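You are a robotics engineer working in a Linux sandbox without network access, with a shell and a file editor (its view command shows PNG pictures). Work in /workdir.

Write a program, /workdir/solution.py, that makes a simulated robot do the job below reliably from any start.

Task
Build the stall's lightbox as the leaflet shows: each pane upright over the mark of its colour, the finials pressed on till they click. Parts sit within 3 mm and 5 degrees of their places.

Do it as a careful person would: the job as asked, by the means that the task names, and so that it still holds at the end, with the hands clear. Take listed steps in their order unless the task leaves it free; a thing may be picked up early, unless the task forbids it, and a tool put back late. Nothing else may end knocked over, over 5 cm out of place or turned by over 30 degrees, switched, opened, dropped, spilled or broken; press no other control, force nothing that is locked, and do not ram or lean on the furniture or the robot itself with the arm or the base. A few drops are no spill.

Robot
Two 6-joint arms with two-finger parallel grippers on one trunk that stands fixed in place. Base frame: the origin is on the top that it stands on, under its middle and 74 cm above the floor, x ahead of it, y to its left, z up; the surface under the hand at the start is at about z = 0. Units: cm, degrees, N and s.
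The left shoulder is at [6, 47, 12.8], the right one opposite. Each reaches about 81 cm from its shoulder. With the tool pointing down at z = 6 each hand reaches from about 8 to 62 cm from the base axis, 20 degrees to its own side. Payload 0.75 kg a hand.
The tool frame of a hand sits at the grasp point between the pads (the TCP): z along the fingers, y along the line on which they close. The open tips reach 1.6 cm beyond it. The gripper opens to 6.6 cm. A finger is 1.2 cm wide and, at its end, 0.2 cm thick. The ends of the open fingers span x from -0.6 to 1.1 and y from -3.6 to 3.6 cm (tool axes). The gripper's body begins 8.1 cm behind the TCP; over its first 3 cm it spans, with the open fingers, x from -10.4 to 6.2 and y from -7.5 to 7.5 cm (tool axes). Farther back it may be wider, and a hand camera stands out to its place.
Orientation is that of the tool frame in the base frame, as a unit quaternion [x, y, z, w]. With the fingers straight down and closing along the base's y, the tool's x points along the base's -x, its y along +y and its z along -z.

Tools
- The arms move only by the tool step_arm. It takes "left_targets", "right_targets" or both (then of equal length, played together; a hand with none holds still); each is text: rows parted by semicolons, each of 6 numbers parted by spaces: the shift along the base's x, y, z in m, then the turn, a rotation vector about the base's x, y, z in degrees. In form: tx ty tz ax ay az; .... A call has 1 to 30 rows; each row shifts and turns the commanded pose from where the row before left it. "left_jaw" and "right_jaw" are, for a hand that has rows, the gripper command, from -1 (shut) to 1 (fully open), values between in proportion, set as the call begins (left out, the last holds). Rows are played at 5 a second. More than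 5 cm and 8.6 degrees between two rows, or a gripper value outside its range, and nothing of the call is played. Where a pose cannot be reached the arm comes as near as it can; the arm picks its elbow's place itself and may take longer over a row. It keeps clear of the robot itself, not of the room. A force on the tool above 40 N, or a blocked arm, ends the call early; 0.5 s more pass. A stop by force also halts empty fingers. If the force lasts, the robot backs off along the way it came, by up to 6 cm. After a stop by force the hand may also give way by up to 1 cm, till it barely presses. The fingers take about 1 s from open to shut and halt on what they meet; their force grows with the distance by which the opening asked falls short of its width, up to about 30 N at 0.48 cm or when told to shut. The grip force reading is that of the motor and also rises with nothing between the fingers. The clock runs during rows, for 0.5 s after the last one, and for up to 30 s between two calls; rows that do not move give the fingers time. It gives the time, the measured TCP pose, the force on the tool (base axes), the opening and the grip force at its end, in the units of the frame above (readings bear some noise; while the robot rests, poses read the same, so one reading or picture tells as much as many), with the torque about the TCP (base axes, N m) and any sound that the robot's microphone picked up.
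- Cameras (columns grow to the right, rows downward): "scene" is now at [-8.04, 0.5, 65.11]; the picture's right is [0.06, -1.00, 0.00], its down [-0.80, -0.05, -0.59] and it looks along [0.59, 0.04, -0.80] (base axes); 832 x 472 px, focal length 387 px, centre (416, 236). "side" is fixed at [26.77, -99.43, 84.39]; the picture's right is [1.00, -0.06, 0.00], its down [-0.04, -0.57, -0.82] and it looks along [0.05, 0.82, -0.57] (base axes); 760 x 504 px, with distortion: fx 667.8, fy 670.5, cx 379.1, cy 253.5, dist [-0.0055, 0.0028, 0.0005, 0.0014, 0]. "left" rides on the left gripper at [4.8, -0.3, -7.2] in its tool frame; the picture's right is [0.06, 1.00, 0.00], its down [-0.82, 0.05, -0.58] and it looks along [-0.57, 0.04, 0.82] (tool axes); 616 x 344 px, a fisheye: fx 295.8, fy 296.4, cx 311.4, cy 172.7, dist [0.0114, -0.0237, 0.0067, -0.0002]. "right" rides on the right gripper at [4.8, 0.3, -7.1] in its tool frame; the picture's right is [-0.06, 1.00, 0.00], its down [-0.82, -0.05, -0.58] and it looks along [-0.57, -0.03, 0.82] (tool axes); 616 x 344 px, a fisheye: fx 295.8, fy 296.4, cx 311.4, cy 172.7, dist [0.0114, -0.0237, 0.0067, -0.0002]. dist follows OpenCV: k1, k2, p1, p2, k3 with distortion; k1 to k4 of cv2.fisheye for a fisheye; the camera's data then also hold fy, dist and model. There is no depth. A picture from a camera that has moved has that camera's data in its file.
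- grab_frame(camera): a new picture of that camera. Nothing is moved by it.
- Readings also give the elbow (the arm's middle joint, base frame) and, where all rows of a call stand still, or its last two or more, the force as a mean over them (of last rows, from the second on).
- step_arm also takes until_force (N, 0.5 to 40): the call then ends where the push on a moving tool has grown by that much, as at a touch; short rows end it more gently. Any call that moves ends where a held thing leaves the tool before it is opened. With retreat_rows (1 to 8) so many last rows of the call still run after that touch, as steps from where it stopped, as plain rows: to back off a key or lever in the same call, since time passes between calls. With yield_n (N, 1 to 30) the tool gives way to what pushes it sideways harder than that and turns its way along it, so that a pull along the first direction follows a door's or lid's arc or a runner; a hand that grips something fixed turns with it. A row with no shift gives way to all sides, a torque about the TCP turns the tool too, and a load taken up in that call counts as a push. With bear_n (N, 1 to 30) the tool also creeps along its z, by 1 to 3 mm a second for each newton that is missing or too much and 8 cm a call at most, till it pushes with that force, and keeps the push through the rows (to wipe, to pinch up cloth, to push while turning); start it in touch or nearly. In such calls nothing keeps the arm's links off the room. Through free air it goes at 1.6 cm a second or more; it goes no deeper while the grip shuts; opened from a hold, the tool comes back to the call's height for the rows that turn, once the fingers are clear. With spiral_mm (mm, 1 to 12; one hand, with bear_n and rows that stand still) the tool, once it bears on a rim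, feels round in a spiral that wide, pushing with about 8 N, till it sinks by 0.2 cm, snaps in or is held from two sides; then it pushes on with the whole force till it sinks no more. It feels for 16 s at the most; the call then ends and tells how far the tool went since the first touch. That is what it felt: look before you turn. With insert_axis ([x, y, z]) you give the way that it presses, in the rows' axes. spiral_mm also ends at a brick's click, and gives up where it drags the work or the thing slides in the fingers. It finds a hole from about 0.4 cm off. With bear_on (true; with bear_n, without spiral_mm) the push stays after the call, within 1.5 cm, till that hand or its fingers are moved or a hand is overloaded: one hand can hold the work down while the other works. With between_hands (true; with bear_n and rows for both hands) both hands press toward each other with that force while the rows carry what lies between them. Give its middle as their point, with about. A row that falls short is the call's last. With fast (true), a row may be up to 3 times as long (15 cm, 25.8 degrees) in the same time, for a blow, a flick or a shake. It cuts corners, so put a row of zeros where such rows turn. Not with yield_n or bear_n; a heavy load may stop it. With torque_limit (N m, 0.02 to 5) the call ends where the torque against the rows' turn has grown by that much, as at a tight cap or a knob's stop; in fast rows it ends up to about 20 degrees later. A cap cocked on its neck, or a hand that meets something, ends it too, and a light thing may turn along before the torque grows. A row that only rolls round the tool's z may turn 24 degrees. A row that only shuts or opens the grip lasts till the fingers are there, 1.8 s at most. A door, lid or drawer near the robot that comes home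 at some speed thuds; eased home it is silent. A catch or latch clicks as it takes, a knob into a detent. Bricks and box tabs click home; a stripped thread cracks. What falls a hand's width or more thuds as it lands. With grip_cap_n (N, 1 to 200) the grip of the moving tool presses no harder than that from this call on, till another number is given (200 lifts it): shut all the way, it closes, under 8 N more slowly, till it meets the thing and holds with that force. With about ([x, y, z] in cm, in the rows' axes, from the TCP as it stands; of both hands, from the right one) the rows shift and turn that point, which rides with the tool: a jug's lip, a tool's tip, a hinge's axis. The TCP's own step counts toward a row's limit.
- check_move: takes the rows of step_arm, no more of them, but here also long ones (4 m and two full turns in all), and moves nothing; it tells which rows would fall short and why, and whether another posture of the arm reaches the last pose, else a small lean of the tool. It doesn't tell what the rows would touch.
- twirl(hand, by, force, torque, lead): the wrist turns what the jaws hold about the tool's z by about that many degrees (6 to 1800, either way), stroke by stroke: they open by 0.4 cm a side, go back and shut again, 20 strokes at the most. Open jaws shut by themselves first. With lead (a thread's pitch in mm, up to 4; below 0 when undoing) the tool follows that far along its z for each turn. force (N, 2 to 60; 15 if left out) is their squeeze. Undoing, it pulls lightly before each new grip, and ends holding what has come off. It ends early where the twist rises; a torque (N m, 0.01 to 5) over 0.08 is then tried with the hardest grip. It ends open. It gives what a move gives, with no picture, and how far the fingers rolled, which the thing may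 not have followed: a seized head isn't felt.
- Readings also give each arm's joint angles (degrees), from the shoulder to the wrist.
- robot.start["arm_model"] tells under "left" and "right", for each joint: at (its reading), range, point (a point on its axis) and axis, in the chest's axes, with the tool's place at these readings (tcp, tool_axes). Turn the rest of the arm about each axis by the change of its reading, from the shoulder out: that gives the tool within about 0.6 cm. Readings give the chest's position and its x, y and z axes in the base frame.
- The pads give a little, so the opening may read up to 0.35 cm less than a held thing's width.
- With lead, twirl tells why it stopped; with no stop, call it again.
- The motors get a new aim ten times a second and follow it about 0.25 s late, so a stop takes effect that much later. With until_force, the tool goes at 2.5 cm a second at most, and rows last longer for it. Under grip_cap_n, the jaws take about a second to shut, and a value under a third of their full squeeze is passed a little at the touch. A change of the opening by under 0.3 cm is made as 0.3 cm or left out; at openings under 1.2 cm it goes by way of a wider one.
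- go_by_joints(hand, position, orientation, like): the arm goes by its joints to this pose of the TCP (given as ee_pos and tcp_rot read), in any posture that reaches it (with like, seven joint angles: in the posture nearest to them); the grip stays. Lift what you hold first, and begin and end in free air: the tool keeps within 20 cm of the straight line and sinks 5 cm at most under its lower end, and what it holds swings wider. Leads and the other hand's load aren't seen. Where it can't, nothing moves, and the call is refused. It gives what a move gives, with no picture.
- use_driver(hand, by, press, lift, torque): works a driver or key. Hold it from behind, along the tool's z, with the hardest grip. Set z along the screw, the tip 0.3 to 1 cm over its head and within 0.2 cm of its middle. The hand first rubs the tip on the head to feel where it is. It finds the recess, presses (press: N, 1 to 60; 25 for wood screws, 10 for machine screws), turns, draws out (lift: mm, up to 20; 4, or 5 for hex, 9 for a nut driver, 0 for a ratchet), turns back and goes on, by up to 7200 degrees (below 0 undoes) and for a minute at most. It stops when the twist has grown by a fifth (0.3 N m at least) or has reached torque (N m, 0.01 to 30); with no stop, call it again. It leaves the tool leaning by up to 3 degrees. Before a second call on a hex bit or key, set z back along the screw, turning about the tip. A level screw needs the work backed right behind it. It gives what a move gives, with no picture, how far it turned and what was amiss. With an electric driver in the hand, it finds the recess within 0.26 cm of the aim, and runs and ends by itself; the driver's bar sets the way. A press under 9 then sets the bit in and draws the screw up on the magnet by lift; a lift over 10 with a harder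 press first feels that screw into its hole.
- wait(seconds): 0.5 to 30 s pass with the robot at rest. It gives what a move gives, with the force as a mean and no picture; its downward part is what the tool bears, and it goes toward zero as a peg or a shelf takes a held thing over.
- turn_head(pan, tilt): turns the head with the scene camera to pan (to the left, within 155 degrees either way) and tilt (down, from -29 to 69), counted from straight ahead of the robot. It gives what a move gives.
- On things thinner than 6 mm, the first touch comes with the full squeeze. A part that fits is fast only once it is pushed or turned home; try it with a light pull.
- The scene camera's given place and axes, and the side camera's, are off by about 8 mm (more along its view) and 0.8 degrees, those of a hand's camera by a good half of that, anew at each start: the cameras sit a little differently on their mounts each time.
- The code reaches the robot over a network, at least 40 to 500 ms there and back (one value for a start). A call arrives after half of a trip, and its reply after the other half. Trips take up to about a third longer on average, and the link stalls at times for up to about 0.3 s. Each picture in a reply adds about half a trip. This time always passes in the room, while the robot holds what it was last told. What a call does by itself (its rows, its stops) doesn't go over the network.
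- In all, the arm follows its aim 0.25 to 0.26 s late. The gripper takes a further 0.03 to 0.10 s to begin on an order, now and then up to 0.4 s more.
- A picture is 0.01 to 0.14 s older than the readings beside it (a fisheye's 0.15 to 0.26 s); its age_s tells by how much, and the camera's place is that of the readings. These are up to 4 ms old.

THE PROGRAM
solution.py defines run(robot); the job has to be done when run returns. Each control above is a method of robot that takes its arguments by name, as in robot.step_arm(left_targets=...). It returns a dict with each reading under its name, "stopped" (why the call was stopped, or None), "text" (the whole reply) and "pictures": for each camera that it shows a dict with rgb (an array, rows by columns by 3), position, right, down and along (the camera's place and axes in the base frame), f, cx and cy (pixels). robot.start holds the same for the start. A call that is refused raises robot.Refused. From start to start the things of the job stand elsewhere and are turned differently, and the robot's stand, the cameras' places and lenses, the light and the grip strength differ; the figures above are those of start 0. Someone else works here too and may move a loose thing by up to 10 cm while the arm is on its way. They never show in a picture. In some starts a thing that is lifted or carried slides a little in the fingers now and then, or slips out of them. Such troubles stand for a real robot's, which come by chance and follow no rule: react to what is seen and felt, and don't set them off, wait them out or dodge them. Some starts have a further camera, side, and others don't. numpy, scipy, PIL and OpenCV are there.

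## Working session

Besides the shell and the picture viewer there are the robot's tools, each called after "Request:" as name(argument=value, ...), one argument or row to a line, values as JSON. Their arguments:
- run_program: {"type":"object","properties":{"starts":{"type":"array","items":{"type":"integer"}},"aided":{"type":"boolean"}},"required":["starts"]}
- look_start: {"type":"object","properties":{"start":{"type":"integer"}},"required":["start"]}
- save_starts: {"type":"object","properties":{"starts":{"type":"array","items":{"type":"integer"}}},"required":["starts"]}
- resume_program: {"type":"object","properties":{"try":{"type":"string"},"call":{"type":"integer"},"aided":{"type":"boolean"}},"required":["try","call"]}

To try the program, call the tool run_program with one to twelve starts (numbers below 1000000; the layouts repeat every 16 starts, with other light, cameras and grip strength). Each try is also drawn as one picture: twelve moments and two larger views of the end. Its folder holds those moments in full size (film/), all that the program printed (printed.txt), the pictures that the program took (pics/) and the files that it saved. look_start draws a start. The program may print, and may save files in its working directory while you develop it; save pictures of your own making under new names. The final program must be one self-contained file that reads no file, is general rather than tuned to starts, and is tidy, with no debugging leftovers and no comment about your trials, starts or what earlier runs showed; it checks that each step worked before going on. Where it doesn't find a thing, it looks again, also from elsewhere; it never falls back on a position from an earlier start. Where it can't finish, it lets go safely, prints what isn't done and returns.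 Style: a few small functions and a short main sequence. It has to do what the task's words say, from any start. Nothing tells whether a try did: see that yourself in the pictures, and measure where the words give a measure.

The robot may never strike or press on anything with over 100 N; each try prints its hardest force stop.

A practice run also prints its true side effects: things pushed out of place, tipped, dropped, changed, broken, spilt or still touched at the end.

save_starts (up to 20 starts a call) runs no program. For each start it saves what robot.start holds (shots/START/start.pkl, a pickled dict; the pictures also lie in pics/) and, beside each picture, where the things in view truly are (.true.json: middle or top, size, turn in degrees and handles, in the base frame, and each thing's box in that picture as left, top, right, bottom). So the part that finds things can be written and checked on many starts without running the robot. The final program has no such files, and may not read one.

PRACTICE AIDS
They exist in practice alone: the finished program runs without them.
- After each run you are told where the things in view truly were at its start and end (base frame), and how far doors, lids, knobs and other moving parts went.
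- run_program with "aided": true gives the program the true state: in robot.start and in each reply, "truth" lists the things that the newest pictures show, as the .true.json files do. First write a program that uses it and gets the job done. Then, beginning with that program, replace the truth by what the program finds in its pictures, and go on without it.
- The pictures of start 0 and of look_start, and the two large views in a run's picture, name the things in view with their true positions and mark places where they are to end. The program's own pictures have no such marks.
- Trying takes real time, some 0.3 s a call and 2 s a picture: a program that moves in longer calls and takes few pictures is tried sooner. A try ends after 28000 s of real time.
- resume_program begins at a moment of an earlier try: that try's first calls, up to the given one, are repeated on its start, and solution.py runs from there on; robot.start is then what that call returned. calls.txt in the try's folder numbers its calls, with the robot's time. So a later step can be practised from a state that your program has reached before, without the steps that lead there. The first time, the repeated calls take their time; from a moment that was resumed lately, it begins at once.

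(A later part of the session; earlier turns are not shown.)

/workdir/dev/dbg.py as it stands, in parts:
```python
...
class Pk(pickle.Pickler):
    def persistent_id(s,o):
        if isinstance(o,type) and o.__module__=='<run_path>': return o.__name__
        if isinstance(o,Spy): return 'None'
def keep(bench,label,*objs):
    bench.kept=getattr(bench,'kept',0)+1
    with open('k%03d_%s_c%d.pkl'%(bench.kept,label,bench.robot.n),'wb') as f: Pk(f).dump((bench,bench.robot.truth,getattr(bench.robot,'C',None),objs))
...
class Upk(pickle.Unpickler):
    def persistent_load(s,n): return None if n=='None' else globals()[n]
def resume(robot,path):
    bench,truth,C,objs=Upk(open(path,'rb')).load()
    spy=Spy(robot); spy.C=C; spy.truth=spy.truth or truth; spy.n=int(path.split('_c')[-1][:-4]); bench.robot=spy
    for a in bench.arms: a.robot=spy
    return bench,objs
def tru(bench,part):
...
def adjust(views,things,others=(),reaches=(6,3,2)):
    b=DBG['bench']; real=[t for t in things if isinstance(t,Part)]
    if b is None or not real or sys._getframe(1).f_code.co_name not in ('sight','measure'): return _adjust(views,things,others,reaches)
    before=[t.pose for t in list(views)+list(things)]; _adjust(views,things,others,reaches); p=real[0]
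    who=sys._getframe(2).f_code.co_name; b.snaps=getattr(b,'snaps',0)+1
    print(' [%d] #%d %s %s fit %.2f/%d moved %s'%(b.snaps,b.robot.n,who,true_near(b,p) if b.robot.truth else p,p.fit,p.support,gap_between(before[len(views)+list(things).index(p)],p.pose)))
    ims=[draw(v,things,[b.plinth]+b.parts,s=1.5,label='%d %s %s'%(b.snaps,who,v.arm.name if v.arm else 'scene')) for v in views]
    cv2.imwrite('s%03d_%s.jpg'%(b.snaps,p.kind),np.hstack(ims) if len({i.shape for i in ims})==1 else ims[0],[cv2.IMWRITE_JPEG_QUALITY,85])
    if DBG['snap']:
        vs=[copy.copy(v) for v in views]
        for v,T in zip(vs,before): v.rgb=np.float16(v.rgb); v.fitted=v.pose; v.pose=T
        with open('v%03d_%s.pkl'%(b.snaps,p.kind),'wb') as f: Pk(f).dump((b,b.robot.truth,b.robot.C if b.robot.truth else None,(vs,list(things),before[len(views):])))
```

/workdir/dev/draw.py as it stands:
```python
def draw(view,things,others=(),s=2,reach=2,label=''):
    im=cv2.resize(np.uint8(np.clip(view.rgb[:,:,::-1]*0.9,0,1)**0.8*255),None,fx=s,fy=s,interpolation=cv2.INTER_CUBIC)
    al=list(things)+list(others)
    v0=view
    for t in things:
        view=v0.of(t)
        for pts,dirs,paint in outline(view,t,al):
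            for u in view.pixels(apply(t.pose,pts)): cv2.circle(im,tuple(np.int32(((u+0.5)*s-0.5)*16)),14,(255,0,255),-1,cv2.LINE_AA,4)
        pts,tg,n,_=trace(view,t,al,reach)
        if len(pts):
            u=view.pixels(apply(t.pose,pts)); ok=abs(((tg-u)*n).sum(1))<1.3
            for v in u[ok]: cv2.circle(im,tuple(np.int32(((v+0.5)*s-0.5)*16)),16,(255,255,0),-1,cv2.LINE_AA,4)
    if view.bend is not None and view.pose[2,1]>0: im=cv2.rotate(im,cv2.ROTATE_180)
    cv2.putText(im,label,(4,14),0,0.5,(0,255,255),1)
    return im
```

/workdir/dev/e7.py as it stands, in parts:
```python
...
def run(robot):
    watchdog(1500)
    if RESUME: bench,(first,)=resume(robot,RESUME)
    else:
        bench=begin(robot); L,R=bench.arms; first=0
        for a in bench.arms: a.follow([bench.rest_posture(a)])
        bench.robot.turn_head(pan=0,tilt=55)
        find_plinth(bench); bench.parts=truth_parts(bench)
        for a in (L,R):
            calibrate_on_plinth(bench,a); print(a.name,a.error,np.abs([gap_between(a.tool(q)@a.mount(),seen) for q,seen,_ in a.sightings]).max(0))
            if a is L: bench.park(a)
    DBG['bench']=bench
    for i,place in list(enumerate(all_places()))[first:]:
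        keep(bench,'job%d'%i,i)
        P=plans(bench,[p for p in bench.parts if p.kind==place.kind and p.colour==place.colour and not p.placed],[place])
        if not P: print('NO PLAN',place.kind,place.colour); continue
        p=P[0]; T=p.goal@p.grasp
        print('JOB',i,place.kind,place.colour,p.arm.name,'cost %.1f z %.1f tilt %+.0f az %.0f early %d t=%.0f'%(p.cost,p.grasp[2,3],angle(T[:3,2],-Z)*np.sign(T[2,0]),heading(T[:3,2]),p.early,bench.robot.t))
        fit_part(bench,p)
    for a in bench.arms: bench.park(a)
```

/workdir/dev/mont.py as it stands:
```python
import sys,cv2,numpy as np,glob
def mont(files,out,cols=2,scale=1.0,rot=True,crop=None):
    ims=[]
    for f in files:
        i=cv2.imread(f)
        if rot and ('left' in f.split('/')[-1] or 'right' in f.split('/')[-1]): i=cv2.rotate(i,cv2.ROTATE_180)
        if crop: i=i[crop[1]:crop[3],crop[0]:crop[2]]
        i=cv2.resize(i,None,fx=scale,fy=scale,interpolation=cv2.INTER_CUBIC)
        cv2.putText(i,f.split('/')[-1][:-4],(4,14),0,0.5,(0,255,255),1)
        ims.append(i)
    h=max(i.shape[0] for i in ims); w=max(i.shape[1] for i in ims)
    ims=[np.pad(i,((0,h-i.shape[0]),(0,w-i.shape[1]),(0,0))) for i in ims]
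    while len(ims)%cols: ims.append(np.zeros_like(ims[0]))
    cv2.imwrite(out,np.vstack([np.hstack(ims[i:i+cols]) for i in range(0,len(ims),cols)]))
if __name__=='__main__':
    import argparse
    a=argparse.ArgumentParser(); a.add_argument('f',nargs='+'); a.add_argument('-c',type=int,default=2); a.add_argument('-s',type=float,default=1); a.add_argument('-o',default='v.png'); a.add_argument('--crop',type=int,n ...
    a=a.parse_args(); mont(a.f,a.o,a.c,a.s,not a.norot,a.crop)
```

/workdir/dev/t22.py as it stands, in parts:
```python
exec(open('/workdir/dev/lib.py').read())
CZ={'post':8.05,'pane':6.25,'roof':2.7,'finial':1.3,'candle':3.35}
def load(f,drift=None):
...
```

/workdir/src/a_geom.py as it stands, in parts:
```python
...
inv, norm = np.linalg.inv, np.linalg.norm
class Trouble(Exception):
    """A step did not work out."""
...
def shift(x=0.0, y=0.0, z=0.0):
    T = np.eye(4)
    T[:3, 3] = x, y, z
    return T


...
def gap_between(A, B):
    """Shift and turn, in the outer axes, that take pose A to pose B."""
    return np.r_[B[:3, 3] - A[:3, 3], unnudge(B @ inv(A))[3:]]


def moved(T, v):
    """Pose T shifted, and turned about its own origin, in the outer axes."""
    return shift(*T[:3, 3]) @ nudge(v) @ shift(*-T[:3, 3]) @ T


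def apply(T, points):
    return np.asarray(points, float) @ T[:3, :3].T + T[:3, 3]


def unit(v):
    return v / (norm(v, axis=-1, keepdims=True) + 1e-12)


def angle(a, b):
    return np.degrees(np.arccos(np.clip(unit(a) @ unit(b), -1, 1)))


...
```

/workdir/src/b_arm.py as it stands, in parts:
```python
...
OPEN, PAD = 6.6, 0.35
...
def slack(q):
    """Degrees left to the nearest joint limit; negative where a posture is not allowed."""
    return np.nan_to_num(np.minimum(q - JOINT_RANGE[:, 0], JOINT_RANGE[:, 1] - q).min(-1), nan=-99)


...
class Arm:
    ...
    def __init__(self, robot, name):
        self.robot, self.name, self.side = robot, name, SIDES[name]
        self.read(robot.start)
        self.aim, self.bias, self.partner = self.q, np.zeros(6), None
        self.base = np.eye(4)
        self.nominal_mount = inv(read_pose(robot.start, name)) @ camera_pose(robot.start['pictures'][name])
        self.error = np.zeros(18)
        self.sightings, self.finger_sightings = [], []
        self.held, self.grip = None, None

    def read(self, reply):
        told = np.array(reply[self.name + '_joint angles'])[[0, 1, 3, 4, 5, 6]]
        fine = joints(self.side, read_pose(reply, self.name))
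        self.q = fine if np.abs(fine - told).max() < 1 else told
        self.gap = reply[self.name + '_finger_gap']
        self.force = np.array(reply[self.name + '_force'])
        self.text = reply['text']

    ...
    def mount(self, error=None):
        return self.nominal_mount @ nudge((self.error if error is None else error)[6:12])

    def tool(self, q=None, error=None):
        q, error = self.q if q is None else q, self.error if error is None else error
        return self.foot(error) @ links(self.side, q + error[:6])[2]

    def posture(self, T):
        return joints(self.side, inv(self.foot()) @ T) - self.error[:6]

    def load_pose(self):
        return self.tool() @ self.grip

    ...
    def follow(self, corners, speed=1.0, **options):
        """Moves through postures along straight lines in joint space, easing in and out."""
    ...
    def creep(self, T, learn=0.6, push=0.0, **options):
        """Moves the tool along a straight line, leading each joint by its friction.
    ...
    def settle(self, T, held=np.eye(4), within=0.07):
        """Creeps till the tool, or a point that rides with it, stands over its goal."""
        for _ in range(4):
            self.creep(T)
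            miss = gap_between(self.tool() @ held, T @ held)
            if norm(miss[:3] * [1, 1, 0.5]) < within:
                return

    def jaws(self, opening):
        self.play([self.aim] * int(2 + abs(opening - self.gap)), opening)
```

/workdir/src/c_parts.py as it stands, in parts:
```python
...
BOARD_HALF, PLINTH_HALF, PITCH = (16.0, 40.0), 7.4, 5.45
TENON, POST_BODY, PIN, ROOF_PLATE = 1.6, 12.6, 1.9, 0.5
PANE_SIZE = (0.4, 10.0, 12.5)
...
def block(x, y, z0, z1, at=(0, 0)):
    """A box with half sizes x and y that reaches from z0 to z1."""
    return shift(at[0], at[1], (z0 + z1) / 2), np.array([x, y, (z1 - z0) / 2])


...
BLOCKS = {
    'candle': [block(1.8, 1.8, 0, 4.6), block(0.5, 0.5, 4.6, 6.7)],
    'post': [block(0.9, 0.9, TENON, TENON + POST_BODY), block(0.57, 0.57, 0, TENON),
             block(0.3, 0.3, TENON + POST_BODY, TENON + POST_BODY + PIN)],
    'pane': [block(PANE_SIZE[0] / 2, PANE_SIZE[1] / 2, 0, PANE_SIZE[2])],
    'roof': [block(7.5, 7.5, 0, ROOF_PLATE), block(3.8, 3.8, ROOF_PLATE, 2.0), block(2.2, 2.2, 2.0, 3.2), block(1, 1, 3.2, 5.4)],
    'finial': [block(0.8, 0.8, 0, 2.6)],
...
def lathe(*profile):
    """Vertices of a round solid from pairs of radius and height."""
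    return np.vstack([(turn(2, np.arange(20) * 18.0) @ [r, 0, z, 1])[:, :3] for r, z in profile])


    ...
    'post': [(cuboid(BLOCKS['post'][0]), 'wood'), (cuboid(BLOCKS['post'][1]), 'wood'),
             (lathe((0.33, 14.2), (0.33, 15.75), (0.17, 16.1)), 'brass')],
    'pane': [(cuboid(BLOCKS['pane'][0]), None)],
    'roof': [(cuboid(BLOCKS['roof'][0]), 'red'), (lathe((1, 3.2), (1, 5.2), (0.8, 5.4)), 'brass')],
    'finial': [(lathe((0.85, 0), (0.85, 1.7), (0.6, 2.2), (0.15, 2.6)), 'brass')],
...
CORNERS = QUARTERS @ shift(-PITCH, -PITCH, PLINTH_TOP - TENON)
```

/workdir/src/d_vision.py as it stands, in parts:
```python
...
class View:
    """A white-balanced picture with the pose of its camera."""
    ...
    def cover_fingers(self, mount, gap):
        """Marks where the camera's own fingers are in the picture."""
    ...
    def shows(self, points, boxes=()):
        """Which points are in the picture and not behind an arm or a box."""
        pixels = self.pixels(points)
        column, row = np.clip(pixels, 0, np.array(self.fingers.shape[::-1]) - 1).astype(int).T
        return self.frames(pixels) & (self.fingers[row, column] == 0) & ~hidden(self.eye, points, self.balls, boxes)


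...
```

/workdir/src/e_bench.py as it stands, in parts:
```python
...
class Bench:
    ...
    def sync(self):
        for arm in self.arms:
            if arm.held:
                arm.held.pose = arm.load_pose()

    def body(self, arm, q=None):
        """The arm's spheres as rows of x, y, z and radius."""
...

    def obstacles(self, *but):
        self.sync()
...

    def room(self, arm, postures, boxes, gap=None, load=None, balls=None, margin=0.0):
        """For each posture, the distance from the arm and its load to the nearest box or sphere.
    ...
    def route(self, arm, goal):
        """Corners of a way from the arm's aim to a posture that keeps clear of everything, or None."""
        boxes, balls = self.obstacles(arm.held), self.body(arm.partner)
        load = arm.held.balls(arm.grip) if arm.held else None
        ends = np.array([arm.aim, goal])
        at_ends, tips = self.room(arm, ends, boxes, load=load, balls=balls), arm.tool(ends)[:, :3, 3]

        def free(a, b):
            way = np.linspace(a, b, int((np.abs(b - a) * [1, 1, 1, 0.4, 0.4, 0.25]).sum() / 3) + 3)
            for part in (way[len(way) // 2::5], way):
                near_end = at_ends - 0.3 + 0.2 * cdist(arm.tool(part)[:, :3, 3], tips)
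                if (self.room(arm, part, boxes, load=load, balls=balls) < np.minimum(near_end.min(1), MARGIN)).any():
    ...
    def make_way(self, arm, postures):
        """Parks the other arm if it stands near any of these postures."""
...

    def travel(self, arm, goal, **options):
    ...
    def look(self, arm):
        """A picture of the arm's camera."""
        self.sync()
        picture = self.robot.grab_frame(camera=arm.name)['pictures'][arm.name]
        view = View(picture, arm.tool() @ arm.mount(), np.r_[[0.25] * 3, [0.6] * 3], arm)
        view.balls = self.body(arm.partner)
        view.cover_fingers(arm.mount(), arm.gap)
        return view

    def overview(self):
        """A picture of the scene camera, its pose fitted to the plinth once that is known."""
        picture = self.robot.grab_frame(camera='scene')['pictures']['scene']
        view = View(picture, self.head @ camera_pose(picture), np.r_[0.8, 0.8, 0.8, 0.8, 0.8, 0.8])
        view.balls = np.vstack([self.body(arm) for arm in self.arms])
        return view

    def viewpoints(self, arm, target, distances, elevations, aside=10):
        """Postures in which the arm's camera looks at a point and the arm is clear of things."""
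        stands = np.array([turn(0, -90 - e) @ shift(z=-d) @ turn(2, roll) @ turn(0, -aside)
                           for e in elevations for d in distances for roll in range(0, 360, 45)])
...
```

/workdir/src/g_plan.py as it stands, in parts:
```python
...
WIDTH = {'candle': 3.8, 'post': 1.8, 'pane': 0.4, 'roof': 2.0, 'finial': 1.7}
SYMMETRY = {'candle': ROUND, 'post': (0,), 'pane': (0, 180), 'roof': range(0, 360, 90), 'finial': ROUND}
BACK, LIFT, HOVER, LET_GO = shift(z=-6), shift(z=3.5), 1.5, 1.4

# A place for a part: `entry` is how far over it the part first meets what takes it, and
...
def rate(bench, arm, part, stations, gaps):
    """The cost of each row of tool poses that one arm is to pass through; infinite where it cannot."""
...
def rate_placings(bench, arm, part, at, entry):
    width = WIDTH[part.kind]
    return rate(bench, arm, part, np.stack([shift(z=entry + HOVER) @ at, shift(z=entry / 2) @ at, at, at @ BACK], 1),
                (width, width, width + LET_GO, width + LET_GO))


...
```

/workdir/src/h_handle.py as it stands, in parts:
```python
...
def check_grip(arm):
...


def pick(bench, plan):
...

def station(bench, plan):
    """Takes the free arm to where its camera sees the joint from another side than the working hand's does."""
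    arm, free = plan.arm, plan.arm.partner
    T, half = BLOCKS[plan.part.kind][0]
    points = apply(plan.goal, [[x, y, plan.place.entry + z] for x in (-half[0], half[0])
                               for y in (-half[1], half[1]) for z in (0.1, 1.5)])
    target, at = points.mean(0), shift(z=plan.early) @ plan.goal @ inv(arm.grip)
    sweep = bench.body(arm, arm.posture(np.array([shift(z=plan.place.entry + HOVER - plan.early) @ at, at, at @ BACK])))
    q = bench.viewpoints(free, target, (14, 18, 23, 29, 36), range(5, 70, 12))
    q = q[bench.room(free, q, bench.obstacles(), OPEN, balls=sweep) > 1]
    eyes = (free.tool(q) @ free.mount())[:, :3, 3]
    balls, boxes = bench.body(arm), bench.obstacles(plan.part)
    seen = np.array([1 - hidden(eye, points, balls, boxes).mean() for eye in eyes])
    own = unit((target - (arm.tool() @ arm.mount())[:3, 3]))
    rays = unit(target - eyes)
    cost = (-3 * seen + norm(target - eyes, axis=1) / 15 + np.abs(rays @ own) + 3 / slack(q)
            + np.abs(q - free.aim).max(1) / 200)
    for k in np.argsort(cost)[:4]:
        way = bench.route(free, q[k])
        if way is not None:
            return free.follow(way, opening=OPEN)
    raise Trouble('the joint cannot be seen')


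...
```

View /workdir/v.png

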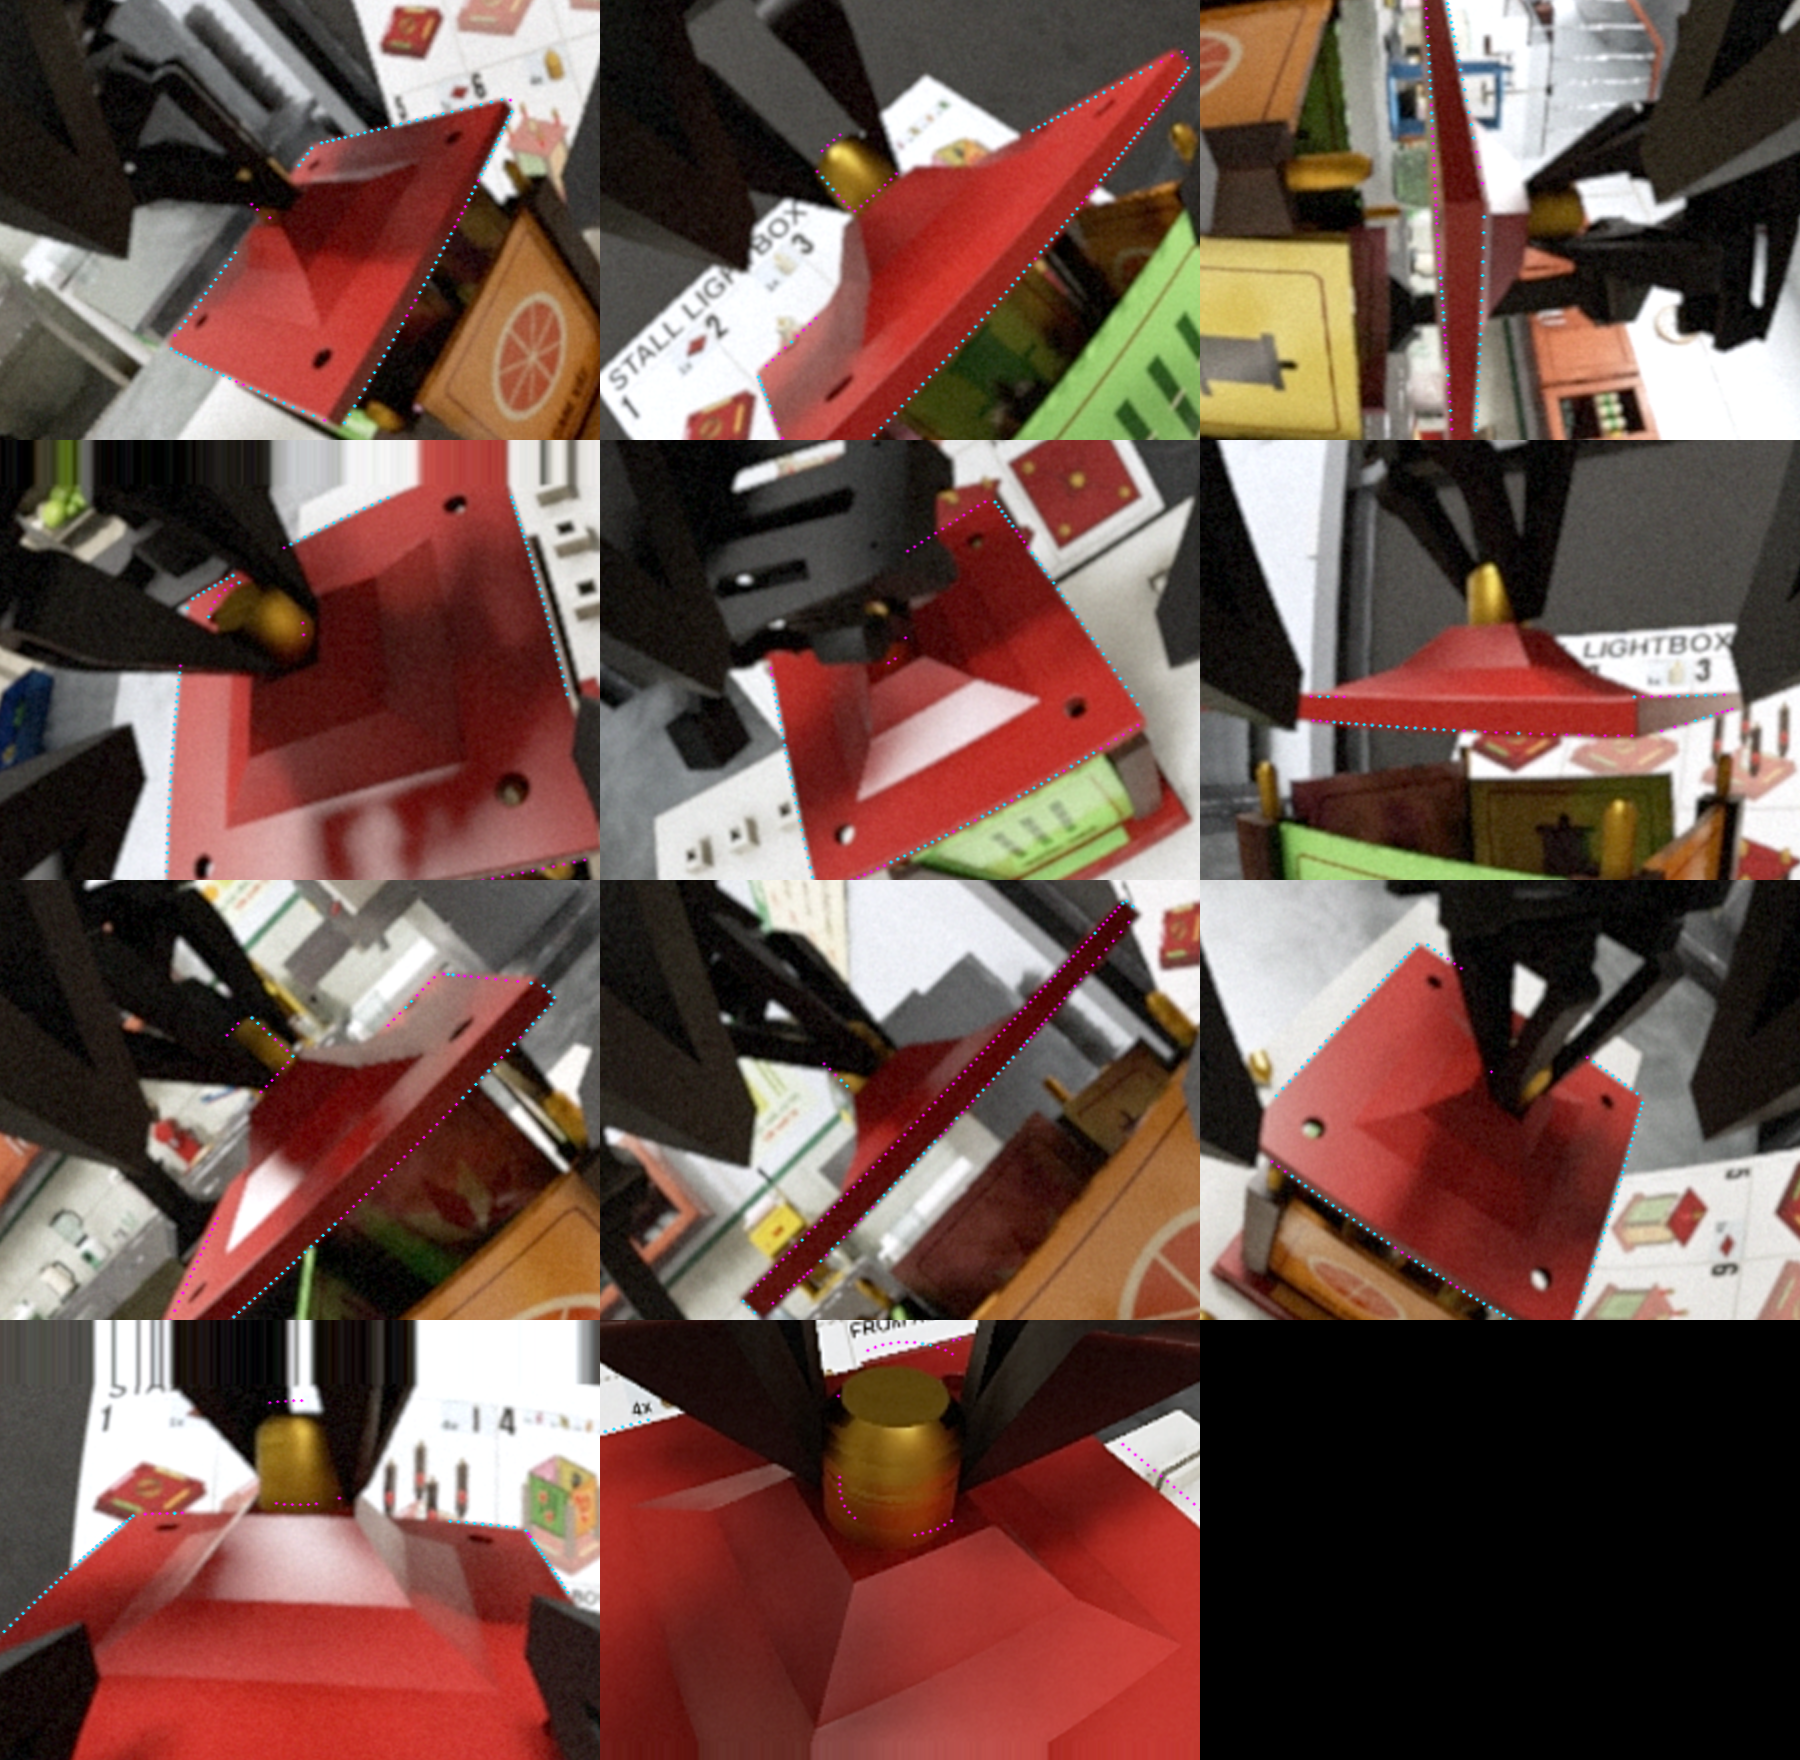

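```bash
cd /workdir; python3 - <<'E'
p='src/c_parts.py'; s=open(p).read()
s=s.replace("1.6, 12.6, 1.9, 0.5","1.6, 12.6, 1.9, 0.6")
s=s.replace("(lathe((1, 3.2), (1, 5.2), (0.8, 5.4)), 'brass')","(lathe((1.03, 3.0), (1.03, 4.4), (0.7, 5.4)), 'brass')")
s=s.replace("block(3.8, 3.8, ROOF_PLATE, 2.0), block(2.2, 2.2, 2.0, 3.2), block(1, 1, 3.2, 5.4)]","block(3.8, 3.8, ROOF_PLATE, 1.6), block(2.2, 2.2, 1.6, 3.0),\n             block(0.9, 0.9, 3.0, 5.4)]")
s=s.replace("(lathe((0.33, 14.2), (0.33, 15.75), (0.17, 16.1)), 'brass')","(lathe((0.35, 14.2), (0.35, 15.75), (0.17, 16.1)), 'brass')")
open(p,'w').write(s)

p='src/e_bench.py'; s=open(p).read()
s=s.replace("""        boxes, balls = self.obstacles(arm.held), self.body(arm.partner)
""","""        if slack(goal) < 0:
            return None
        boxes, balls = self.obstacles(arm.held), self.body(arm.partner)
""")
s=s.replace("""        view.cover_fingers(arm.mount(), arm.gap)
        return view
""","""        view.cover_fingers(arm.mount(), arm.gap)
        if arm.gap > OPEN - 0.2:
            arm.open_view = copy.copy(view)
        return view

    def visible(self, arm, postures, points, boxes):
        \"\"\"Which share of the points the camera of an open hand would see from each posture.\"\"\"
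        view, shares = copy.copy(arm.open_view), []
        view.balls = self.body(arm.partner)
        for view.pose in arm.tool(postures) @ arm.mount():
            shares.append(view.shows(points, boxes).mean())
        return np.array(shares)
""")
open(p,'w').write(s)
p='src/b_arm.py'; s=open(p).read()
s=s.replace("self.held, self.grip = None, None","self.held, self.grip, self.open_view = None, None, None")
open(p,'w').write(s)

p='src/g_plan.py'; s=open(p).read()
s=s.replace("""BACK, LIFT, HOVER, LET_GO = shift(z=-6), shift(z=3.5), 1.5, 1.4
""","""HOVER = {'candle': 1.5, 'post': 1.5, 'pane': PIN + 1, 'roof': 1.5, 'finial': 1.5}
BACK, LIFT, LET_GO = shift(z=-6), shift(z=3.5), 1.4
""")
s=s.replace("""    width = WIDTH[part.kind]
    return rate(bench, arm, part, np.stack([shift(z=entry + HOVER) @ at, shift""","""    width, hover = WIDTH[part.kind], entry + HOVER[part.kind]
    return rate(bench, arm, part, np.stack([shift(z=hover) @ at, shift""")
open(p,'w').write(s)

p='src/h_handle.py'; s=open(p).read()
a=s.index("def station(bench, plan):")
s=s[:a]+'''class Watch:
    """The free arm's camera, looking at a joint from two sides while the other arm works on it."""

    def __init__(self, bench, plan):
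        self.bench, self.part, self.arm, self.free = bench, plan.part, plan.arm, plan.arm.partner
        arm, free, entry = self.arm, self.free, plan.place.entry
        half = BLOCKS[self.part.kind][0][1]
        foot = np.array([[x, y, 0.2] for x in (-half[0], half[0]) for y in (-half[1], half[1])])
        joint = apply(shift(z=entry) @ plan.goal, np.vstack([foot, foot + 1.5 * Z]))
        around = np.vstack([apply(shift(z=entry) @ plan.goal, foot + 2 * half[2] * Z), joint[:4] * [1.3, 1.3, 0] + 4 * Z])
        target, at = joint.mean(0), shift(z=plan.early) @ plan.goal @ inv(arm.grip)
        sweep = np.vstack([bench.body(arm), bench.body(arm, arm.posture(np.array([at, at @ BACK])))])
        best = 35 if target[2] < 10 else 14
        q = bench.viewpoints(free, target, (15, 19, 24, 30), best + np.array([-12, 0, 12, 26]), 12)
        q = q[bench.room(free, q, bench.obstacles(), OPEN, balls=sweep) > 1]
        if not len(q):
            raise Trouble('the place of the %s cannot be seen' % self.part)
        rays, boxes = (free.tool(q) @ free.mount())[:, :3, 3] - target, bench.obstacles(self.part)
        cost = (norm(rays, axis=1) / 15 + 2 / slack(q) + np.abs(np.degrees(np.arcsin(unit(rays)[:, 2])) - best) / 35
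                - 3 * bench.visible(free, q, joint, boxes) - bench.visible(free, q, around, boxes))
        level = unit(rays[:, :2])
        pairs = cost + cost[:, None] + 3 * (level @ level.T) ** 4 + cdist(q, q, 'chebyshev') / 150
        pairs += np.abs(q - free.aim).max(1)[:, None] / 300
        self.stations = []
        for _ in range(8):
            k = pairs[self.stations[0][0]].argmin() if self.stations else pairs.min(1).argmin()
            way = bench.route(free, q[k])
            if way is None:
                pairs[:, k] = pairs[k] = np.inf
            elif self.stations:
                self.stations = [self.stations[0][1], q[k]]
                return
            else:
                free.follow(way, opening=OPEN)
                self.stations = [(k, q[k])]
        raise Trouble('the place of the %s cannot be seen' % self.part)

    def views(self):
        bench, arm = self.bench, self.arm
        first, then = bench.look(self.free), arm.tool()
        self.stations.reverse()
        bench.travel(self.free, self.stations[0])
        views = [first, bench.look(self.free)]
        if arm.held:
            first.carried = {arm.held: arm.tool() @ inv(then)}
        return views + ([] if self.part.kind == 'pane' else [bench.look(arm)])

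    def measure(self):
        """Fits the part, the posts and the cameras to new pictures."""
        bench, part, views = self.bench, self.part, self.views()
        posts = [p for p in bench.posts.values() if p is not part]
        for post in posts:
            post.spread = np.r_[0.04, 0.04, 0.02, 1, 1, 1]
        part.spread = np.r_[0.3, 0.3, 0.3, 2, 2, 2]
        adjust(views, [bench.plinth, part] + posts, bench.parts, (8, 4, 2))
        return part.fit > 0.5 and part.support > 20

    def measure_load(self):
        arm = self.arm
        check_grip(arm)
        if self.measure():
            arm.grip = inv(arm.tool()) @ arm.held.pose
        self.bench.sync()


def pin_tops(poses):
    return np.array([apply(T, [0, 0, TENON + POST_BODY + 1]) @ [1, 1j, 0] for T in poses])


def leaning(bench, plan):
    """The goal, moved along with the tops of the posts that take the part."""
    if not plan.place.corners:
        return plan.goal
    should = pin_tops([CORNERS[k] for k in plan.place.corners])
    are = pin_tops([bench.posts[k].pose for k in plan.place.corners])
    spin = np.angle(((are - are.mean()) * (should - should.mean()).conj()).sum(), deg=True)
    off = are.mean() - should.mean()
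    return moved(plan.goal, [off.real, off.imag, 0, 0, 0, spin])


def splay(bench, plan):
    """How far the two posts of a pane stand wider apart at their tops than they should."""
    a, b = pin_tops([bench.posts[k].pose for k in plan.place.corners])
    return abs(a - b) - 2 * PITCH


def enter(bench, plan, watch):
    """Touches down lightly, a little elsewhere each time, till the part sinks into its joint."""
    arm, entry = plan.arm, plan.place.entry
    watch.measure_load()
    arm.settle(shift(z=entry + HOVER[plan.part.kind] - 0.6) @ leaning(bench, plan) @ inv(arm.grip), arm.grip, 0.15)
    arm.creep(shift(z=entry + 0.5) @ leaning(bench, plan) @ inv(arm.grip))
    watch.measure_load()
    for k in range(12):
        aside = 0.05 * np.sqrt(max(k - 1, 0)) * np.array([np.cos(2.4 * k), np.sin(2.4 * k)])
        over = shift(*aside, entry + 0.25) @ leaning(bench, plan)
        arm.settle(over @ inv(arm.grip), arm.grip)
        arm.creep(shift(z=-0.95) @ over @ inv(arm.grip), learn=0)
        sunk = arm.load_pose()[2, 3] < over[2, 3] - 0.5
        if not sunk:
            arm.creep(shift(z=0.7) @ arm.tool(), learn=0)
        watch.measure_load()
        off = gap_between(over, arm.held.pose)
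        if off[2] < -0.55 and norm(off[3:5]) < 2.5:
            return
        if sunk:
            arm.creep(shift(z=0.4 - off[2]) @ arm.tool(), learn=0)
    raise Trouble('the %s does not go in' % plan.part)


def slide(plan, start, end, goal):
    """Moves a part that is in its joint from one height over its goal to another, in short steps."""
    for height in np.linspace(start, end, int(abs(end - start) / 1.1) + 2)[1:]:
        plan.arm.creep(shift(z=height) @ goal @ inv(plan.arm.grip), learn=0.5 * (height > 0))


def insert(bench, plan, watch):
    arm, entry = plan.arm, plan.place.entry
    for _ in range(4):
        enter(bench, plan, watch)
        if plan.part.kind != 'pane':
            return slide(plan, entry - 0.7, -0.3, leaning(bench, plan))
        slide(plan, entry - 0.7, 5, plan.goal)
        watch.measure_load()
        print('splay', splay(bench, plan))
        if splay(bench, plan) < 0.45:
            return slide(plan, 5, plan.early or -0.3, plan.goal)
        slide(plan, 5, entry + HOVER['pane'], plan.goal)
    raise Trouble('the %s does not stay in its grooves' % plan.part)


def press(arm):
    """Pushes down harder and harder, keeping the tool over its spot, till something clicks."""
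    bias, below = arm.bias, shift(z=-0.9) @ arm.tool()
    for _ in range(12):
        arm.creep(below, learn=0.8)
        print('press', arm.force, gap_between(below, arm.tool()), arm.gap)
        if 'click' in arm.text or arm.force[2] > 32:
            break
    clicked, arm.bias = 'click' in arm.text, bias
    return clicked


def let_go(bench, arm):
    bench.sync()
    arm.creep(arm.tool(), learn=0)
    arm.jaws(min(OPEN, arm.gap + LET_GO))
    arm.held = None
    arm.creep(arm.tool() @ BACK, learn=0)


def fit_part(bench, plan):
    arm, part, place = plan.arm, plan.part, plan.place
    pick(bench, plan)
    over = arm.posture(shift(z=place.entry + HOVER[part.kind]) @ plan.goal @ inv(arm.grip))
    bench.make_way(arm, np.array([over, arm.posture(plan.goal @ inv(arm.grip))]))
    bench.travel(arm, over)
    check_grip(arm)
    watch = Watch(bench, plan)
    insert(bench, plan, watch)
    if part.kind == 'finial' and not press(arm):
        print('no click')
    let_go(bench, arm)
    part.pose = plan.goal
    seen = watch.measure()
    print(part, 'seen', seen, gap_between(plan.goal, part.pose))
    part.placed = True
    if part.kind == 'post':
        bench.posts[[np.allclose(T, place.pose) for T in CORNERS].index(True)] = part
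'''
open(p,'w').write(s)

p='dev/dbg.py'; s=open(p).read()
s=s.replace("""    ims=[draw(v,things,[b.plinth]+b.parts,s=1.5,label""","""    ims=[draw(v,things,[b.plinth]+b.parts,s=1,label""")
s=s.replace("""    for a in bench.arms: a.robot=spy
""","""    for a in bench.arms:
        a.robot=spy
        if getattr(a,'open_view',None) is None: a.open_view=View(pickle.load(open('/workdir/shots/0/start.pkl','rb'))['pictures'][a.name],a.tool()@a.mount(),np.ones(6),a); a.open_view.cover_fingers(a.mount(),OPEN)
""")
s=s.replace("""        if isinstance(o,Spy): return 'None'
""","""        if isinstance(o,Spy): return 'None'
        if isinstance(o,np.ndarray) and o.dtype==np.float32 and o.ndim==3: return 'blank'
""")
s=s.replace("return None if n=='None' else globals()[n]","return None if n=='None' else np.zeros((344,616,3),'f4') if n=='blank' else globals()[n]")
open(p,'w').write(s)
p='dev/lib.py'; s=open(p).read()
s=s.replace("return None if n=='None' else globals()[n]","return None if n=='None' else np.zeros((344,616,3),'f4') if n=='blank' else globals()[n]")
open(p,'w').write(s)
E
sed -i "s#^RESUME=.*#RESUME='/workdir/runs/014_start0/k010_job7_c320.pkl'#" dev/e7.py; sed -i 's/watchdog(1500)/watchdog(2400)/' dev/e7.py; dev/mk.sh dev/draw.py dev/dbg.py dev/e7.py
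```

```text
(no output)
```

Request:
resume_program(
  try="014_start0",
  call=320,
  aided=true,
)

```text
start 0: the program crashed; ended at 935 s after 180 calls; force stops 0; side effects: sl pane yellow is still touched; picture: runs/018_start0/film.png
truly, at the start (base frame, cm): green lightbox pane middle [46.5, -30.5, 7.1], turned -90.0 degrees; orange lightbox pane middle [35.0, -30.5, 7.1], turned -90.0 degrees; yellow lightbox pane middle [35.0, -17.0, 7.1], turned -90.0 degrees; pink lightbox pane middle [46.5, -17.0, 7.1], turned -90.0 degrees; grooved post middle [45.3, 35.0, 9.0], turned -180.0 degrees; grooved post middle [45.3, 29.0, 9.0], turned 90.0 degrees; grooved post middle [45.3, 23.0, 9.0], turned -180.0 degrees; grooved post middle [45.3, 17.0, 9.0], turned 90.0 degrees; battery candle middle [24.9, -13.4, 4.2], turned -102.0 degrees; lightbox roof middle [32.4, 33.0, 3.5], turned 78.0 degrees; brass finial middle [30.4, -8.9, 1.6], turned 132.0 degrees; brass finial middle [22.4, 9.6, 1.6], turned 58.0 degrees; brass finial middle [28.8, -21.8, 1.6], turned 16.0 degrees; brass finial middle [30.0, -27.1, 1.6], turned -136.0 degrees; lightbox plinth middle [36.8, 2.0, 2.8], turned -90.0 degrees; lightbox board middle [36.8, 2.0, 1.5], turned -90.0 degrees
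truly, at the end (base frame, cm): green lightbox pane middle [31.3, 2.0, 10.1], turned -90.0 degrees; orange lightbox pane middle [36.8, -6.4, 10.4], turned 179.0 degrees; yellow lightbox pane middle [42.3, -2.0, 29.9], turned -91.0 degrees; pink lightbox pane middle [46.5, -17.0, 7.1], turned -90.0 degrees; grooved post middle [31.4, 7.5, 10.3], turned -91.0 degrees; grooved post middle [31.3, -6.4, 10.8], turned 0.0 degrees; grooved post middle [42.8, -6.6, 10.8], turned 89.0 degrees; grooved post middle [42.4, 7.4, 10.3], turned 179.0 degrees; lightbox roof middle [32.4, 33.0, 3.5], turned 78.0 degrees; brass finial middle [30.4, -9.0, 1.6], turned 132.0 degrees; brass finial middle [22.4, 9.6, 1.6], turned 58.0 degrees; brass finial middle [28.8, -21.8, 1.6], turned 16.0 degrees; brass finial middle [30.0, -27.1, 1.6], turned -136.0 degrees; lightbox plinth middle [36.9, 1.9, 2.8], turned -91.0 degrees; lightbox board middle [36.8, 2.0, 1.5], turned -90.0 degrees; lightbox leaflet middle [63.6, 2.0, 13.3], turned -90.0 degrees
 -0.05  2.7   0.07  1.15]
 [55] #404 measure_load yellow pane true [ 5.9 -4.3 26.5] yaw -88 tilt 64 | est-true [-0.15  4.03 -4.26] yaw 2.4 tilt 0.7 fit 0.31/76 moved [-0.05 -0.07 -0.06 -0.63  0.09  0.33]
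 [56] #415 measure_load yellow pane true [ 5.4 -4.2 19. ] yaw -90 tilt 64 | est-true [-0.09  4.12 -4.28] yaw 0.3 tilt 1.1 fit 0.29/27 moved [-0.18  0.07 -0.09 -0.44  0.18  0.66]
splay 1.0455513477870646
 [57] #429 measure_load yellow pane true [ 5.5 -4.  29.8] yaw -90 tilt 64 | est-true [-0.1   4.04 -4.  ] yaw 0.0 tilt 0.3 fit 0.32/86 moved [-0.08  0.01  0.25 -0.16  0.12 -0.42]
 [58] #434 measure_load yellow pane true [ 5.9 -4.4 27.4] yaw -88 tilt 64 | est-true [-0.16  3.95 -4.  ] yaw 2.0 tilt 0.8 fit 0.30/76 moved [-0.01 -0.05  0.14  0.71 -0.16 -0.06]
 [59] #442 measure_load yellow pane true [ 5.8 -4.4 26.1] yaw -88 tilt 64 | est-true [-0.16  3.91 -4.22] yaw 2.4 tilt 1.1 fit 0.29/73 moved [-0.12 -0.08 -0.07  0.74  0.26  0.47]
 [60] #452 measure_load yellow pane true [ 5.2 -4.2 18.9] yaw -90 tilt 64 | est-true [-0.19  4.56 -3.93] yaw 1.2 tilt 1.7 fit 0.27/35 moved [-0.26  0.32  0.23 -1.58  0.22  1.28]
splay 1.1175680869731366
 [61] #466 measure_load yellow pane true [ 5.4 -4.  29.8] yaw -89 tilt 64 | est-true [-0.14  3.97 -4.15] yaw 0.1 tilt 1.5 fit 0.30/79 moved [-0.07  0.1  -0.03  1.48 -0.19 -0.34]
 [62] #472 measure_load yellow pane true [ 5.8 -4.6 27.4] yaw -87 tilt 64 | est-true [-0.12  3.95 -4.18] yaw 2.2 tilt 1.5 fit 0.27/68 moved [ 0.06 -0.25 -0.02 -1.35 -0.19  0.1 ]
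 [63] #480 measure_load yellow pane true [ 5.8 -4.4 26.1] yaw -87 tilt 64 | est-true [-0.1   4.02 -3.95] yaw 2.3 tilt 0.3 fit 0.29/71 moved [ 0.08 -0.06  0.2  -0.03 -0.46  0.3 ]
 [64] #490 measure_load yellow pane true [ 5.5 -4.2 19.1] yaw -91 tilt 64 | est-true [-0.    4.06 -4.14] yaw 0.5 tilt 0.7 fit 0.29/31 moved [-0.03  0.03 -0.   -0.03 -0.5   0.74]
splay 1.159175131794374
Traceback (most recent call last):
  File "solution.py", line 1288, in run
    fit_part(bench,p)
    ~~~~~~~~^^^^^^^^^
  File "solution.py", line 1155, in fit_part
    insert(bench, plan, watch)
    ~~~~~~^^^^^^^^^^^^^^^^^^^^
  File "solution.py", line 1124, in insert
    raise Trouble('the %s does not stay in its grooves' % plan.part)
<run_path>.Trouble: the yellow pane does not stay in its grooves
```

```bash
cd /workdir; cut -c1-200 runs/018_start0/printed.txt | sed -n 1,14p; python3 dev/mont.py runs/018_start0/s0{47,48,49,50}_pane.jpg -c 1 -s 1.3
```

```text
JOB 7 pane yellow right cost 3.6 z 11.2 tilt +50 az 90 early 2 t=0
 [46] #323 pick yellow pane true [ -1.8 -19.    7.1] yaw -90 tilt 2 | est-true [0.28 1.14 0.03] yaw 0.4 tilt 1.0 fit 0.71/63 moved [ 0.13 -0.37  0.03  0.89 -0.44  0.41]
 [47] #334 measure_load yellow pane true [ 5.5 -1.3 25. ] yaw -91 tilt 3 | est-true [ 0.04  1.   -0.09] yaw -1.2 tilt 3.3 fit 0.67/170 moved [-0.09 -0.16 -0.16 -1.13  0.48 -0.66]
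 [48] #340 measure_load yellow pane true [ 5.5 -1.1 24.6] yaw -90 tilt 1 | est-true [ 0.    1.05 -0.05] yaw -0.8 tilt 0.8 fit 0.67/169 moved [ 0.04 -0.09 -0.03 -0.84 -0.01  0.07]
 [49] #349 measure_load yellow pane true [ 5.3 -1.9 23.6] yaw -90 tilt 14 | est-true [ 0.04  1.7  -0.83] yaw -0.5 tilt 0.4 fit 0.44/117 moved [-0.03 -0.38 -0.19  0.05 -0.06 -0.59]
 [50] #357 measure_load yellow pane true [ 5.3 -2.3 23.4] yaw -90 tilt 17 | est-true [-0.04  2.87 -1.04] yaw -0.7 tilt 1.7 fit 0.45/107 moved [-0.05  0.27 -0.26 -2.07 -0.3   0.02]
 [51] #365 measure_load yellow pane true [ 5.3 -2.7 22.6] yaw -91 tilt 18 | est-true [-0.09  2.84 -0.98] yaw -1.3 tilt 3.8 fit 0.41/96 moved [-0.15  0.13 -0.1  -3.33  0.18  0.34]
 [52] #375 measure_load yellow pane true [ 5.1 -3.9 18.8] yaw -90 tilt 65 | est-true [-0.05  3.88 -4.37] yaw 0.9 tilt 1.3 fit 0.35/36 moved [-0.2  -0.06 -0.12  0.81  0.75  0.76]
splay 1.042789208276151
 [53] #388 measure_load yellow pane true [ 5.4 -4.  29.8] yaw -90 tilt 64 | est-true [-0.09  3.94 -4.15] yaw 0.4 tilt 0.1 fit 0.31/81 moved [-0.08 -0.08  0.01 -0.07 -0.18  0.52]
 [54] #395 measure_load yellow pane true [ 5.8 -4.4 27.3] yaw -89 tilt 64 | est-true [-0.04  4.04 -4.26] yaw 2.5 tilt 2.7 fit 0.31/77 moved [ 0.01  0.27 -0.05  2.7   0.07  1.15]
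 [55] #404 measure_load yellow pane true [ 5.9 -4.3 26.5] yaw -88 tilt 64 | est-true [-0.15  4.03 -4.26] yaw 2.4 tilt 0.7 fit 0.31/76 moved [-0.05 -0.07 -0.06 -0.63  0.09  0.33]
 [56] #415 measure_load yellow pane true [ 5.4 -4.2 19. ] yaw -90 tilt 64 | est-true [-0.09  4.12 -4.28] yaw 0.3 tilt 1.1 fit 0.29/27 moved [-0.18  0.07 -0.09 -0.44  0.18  0.66]
splay 1.0455513477870646
```

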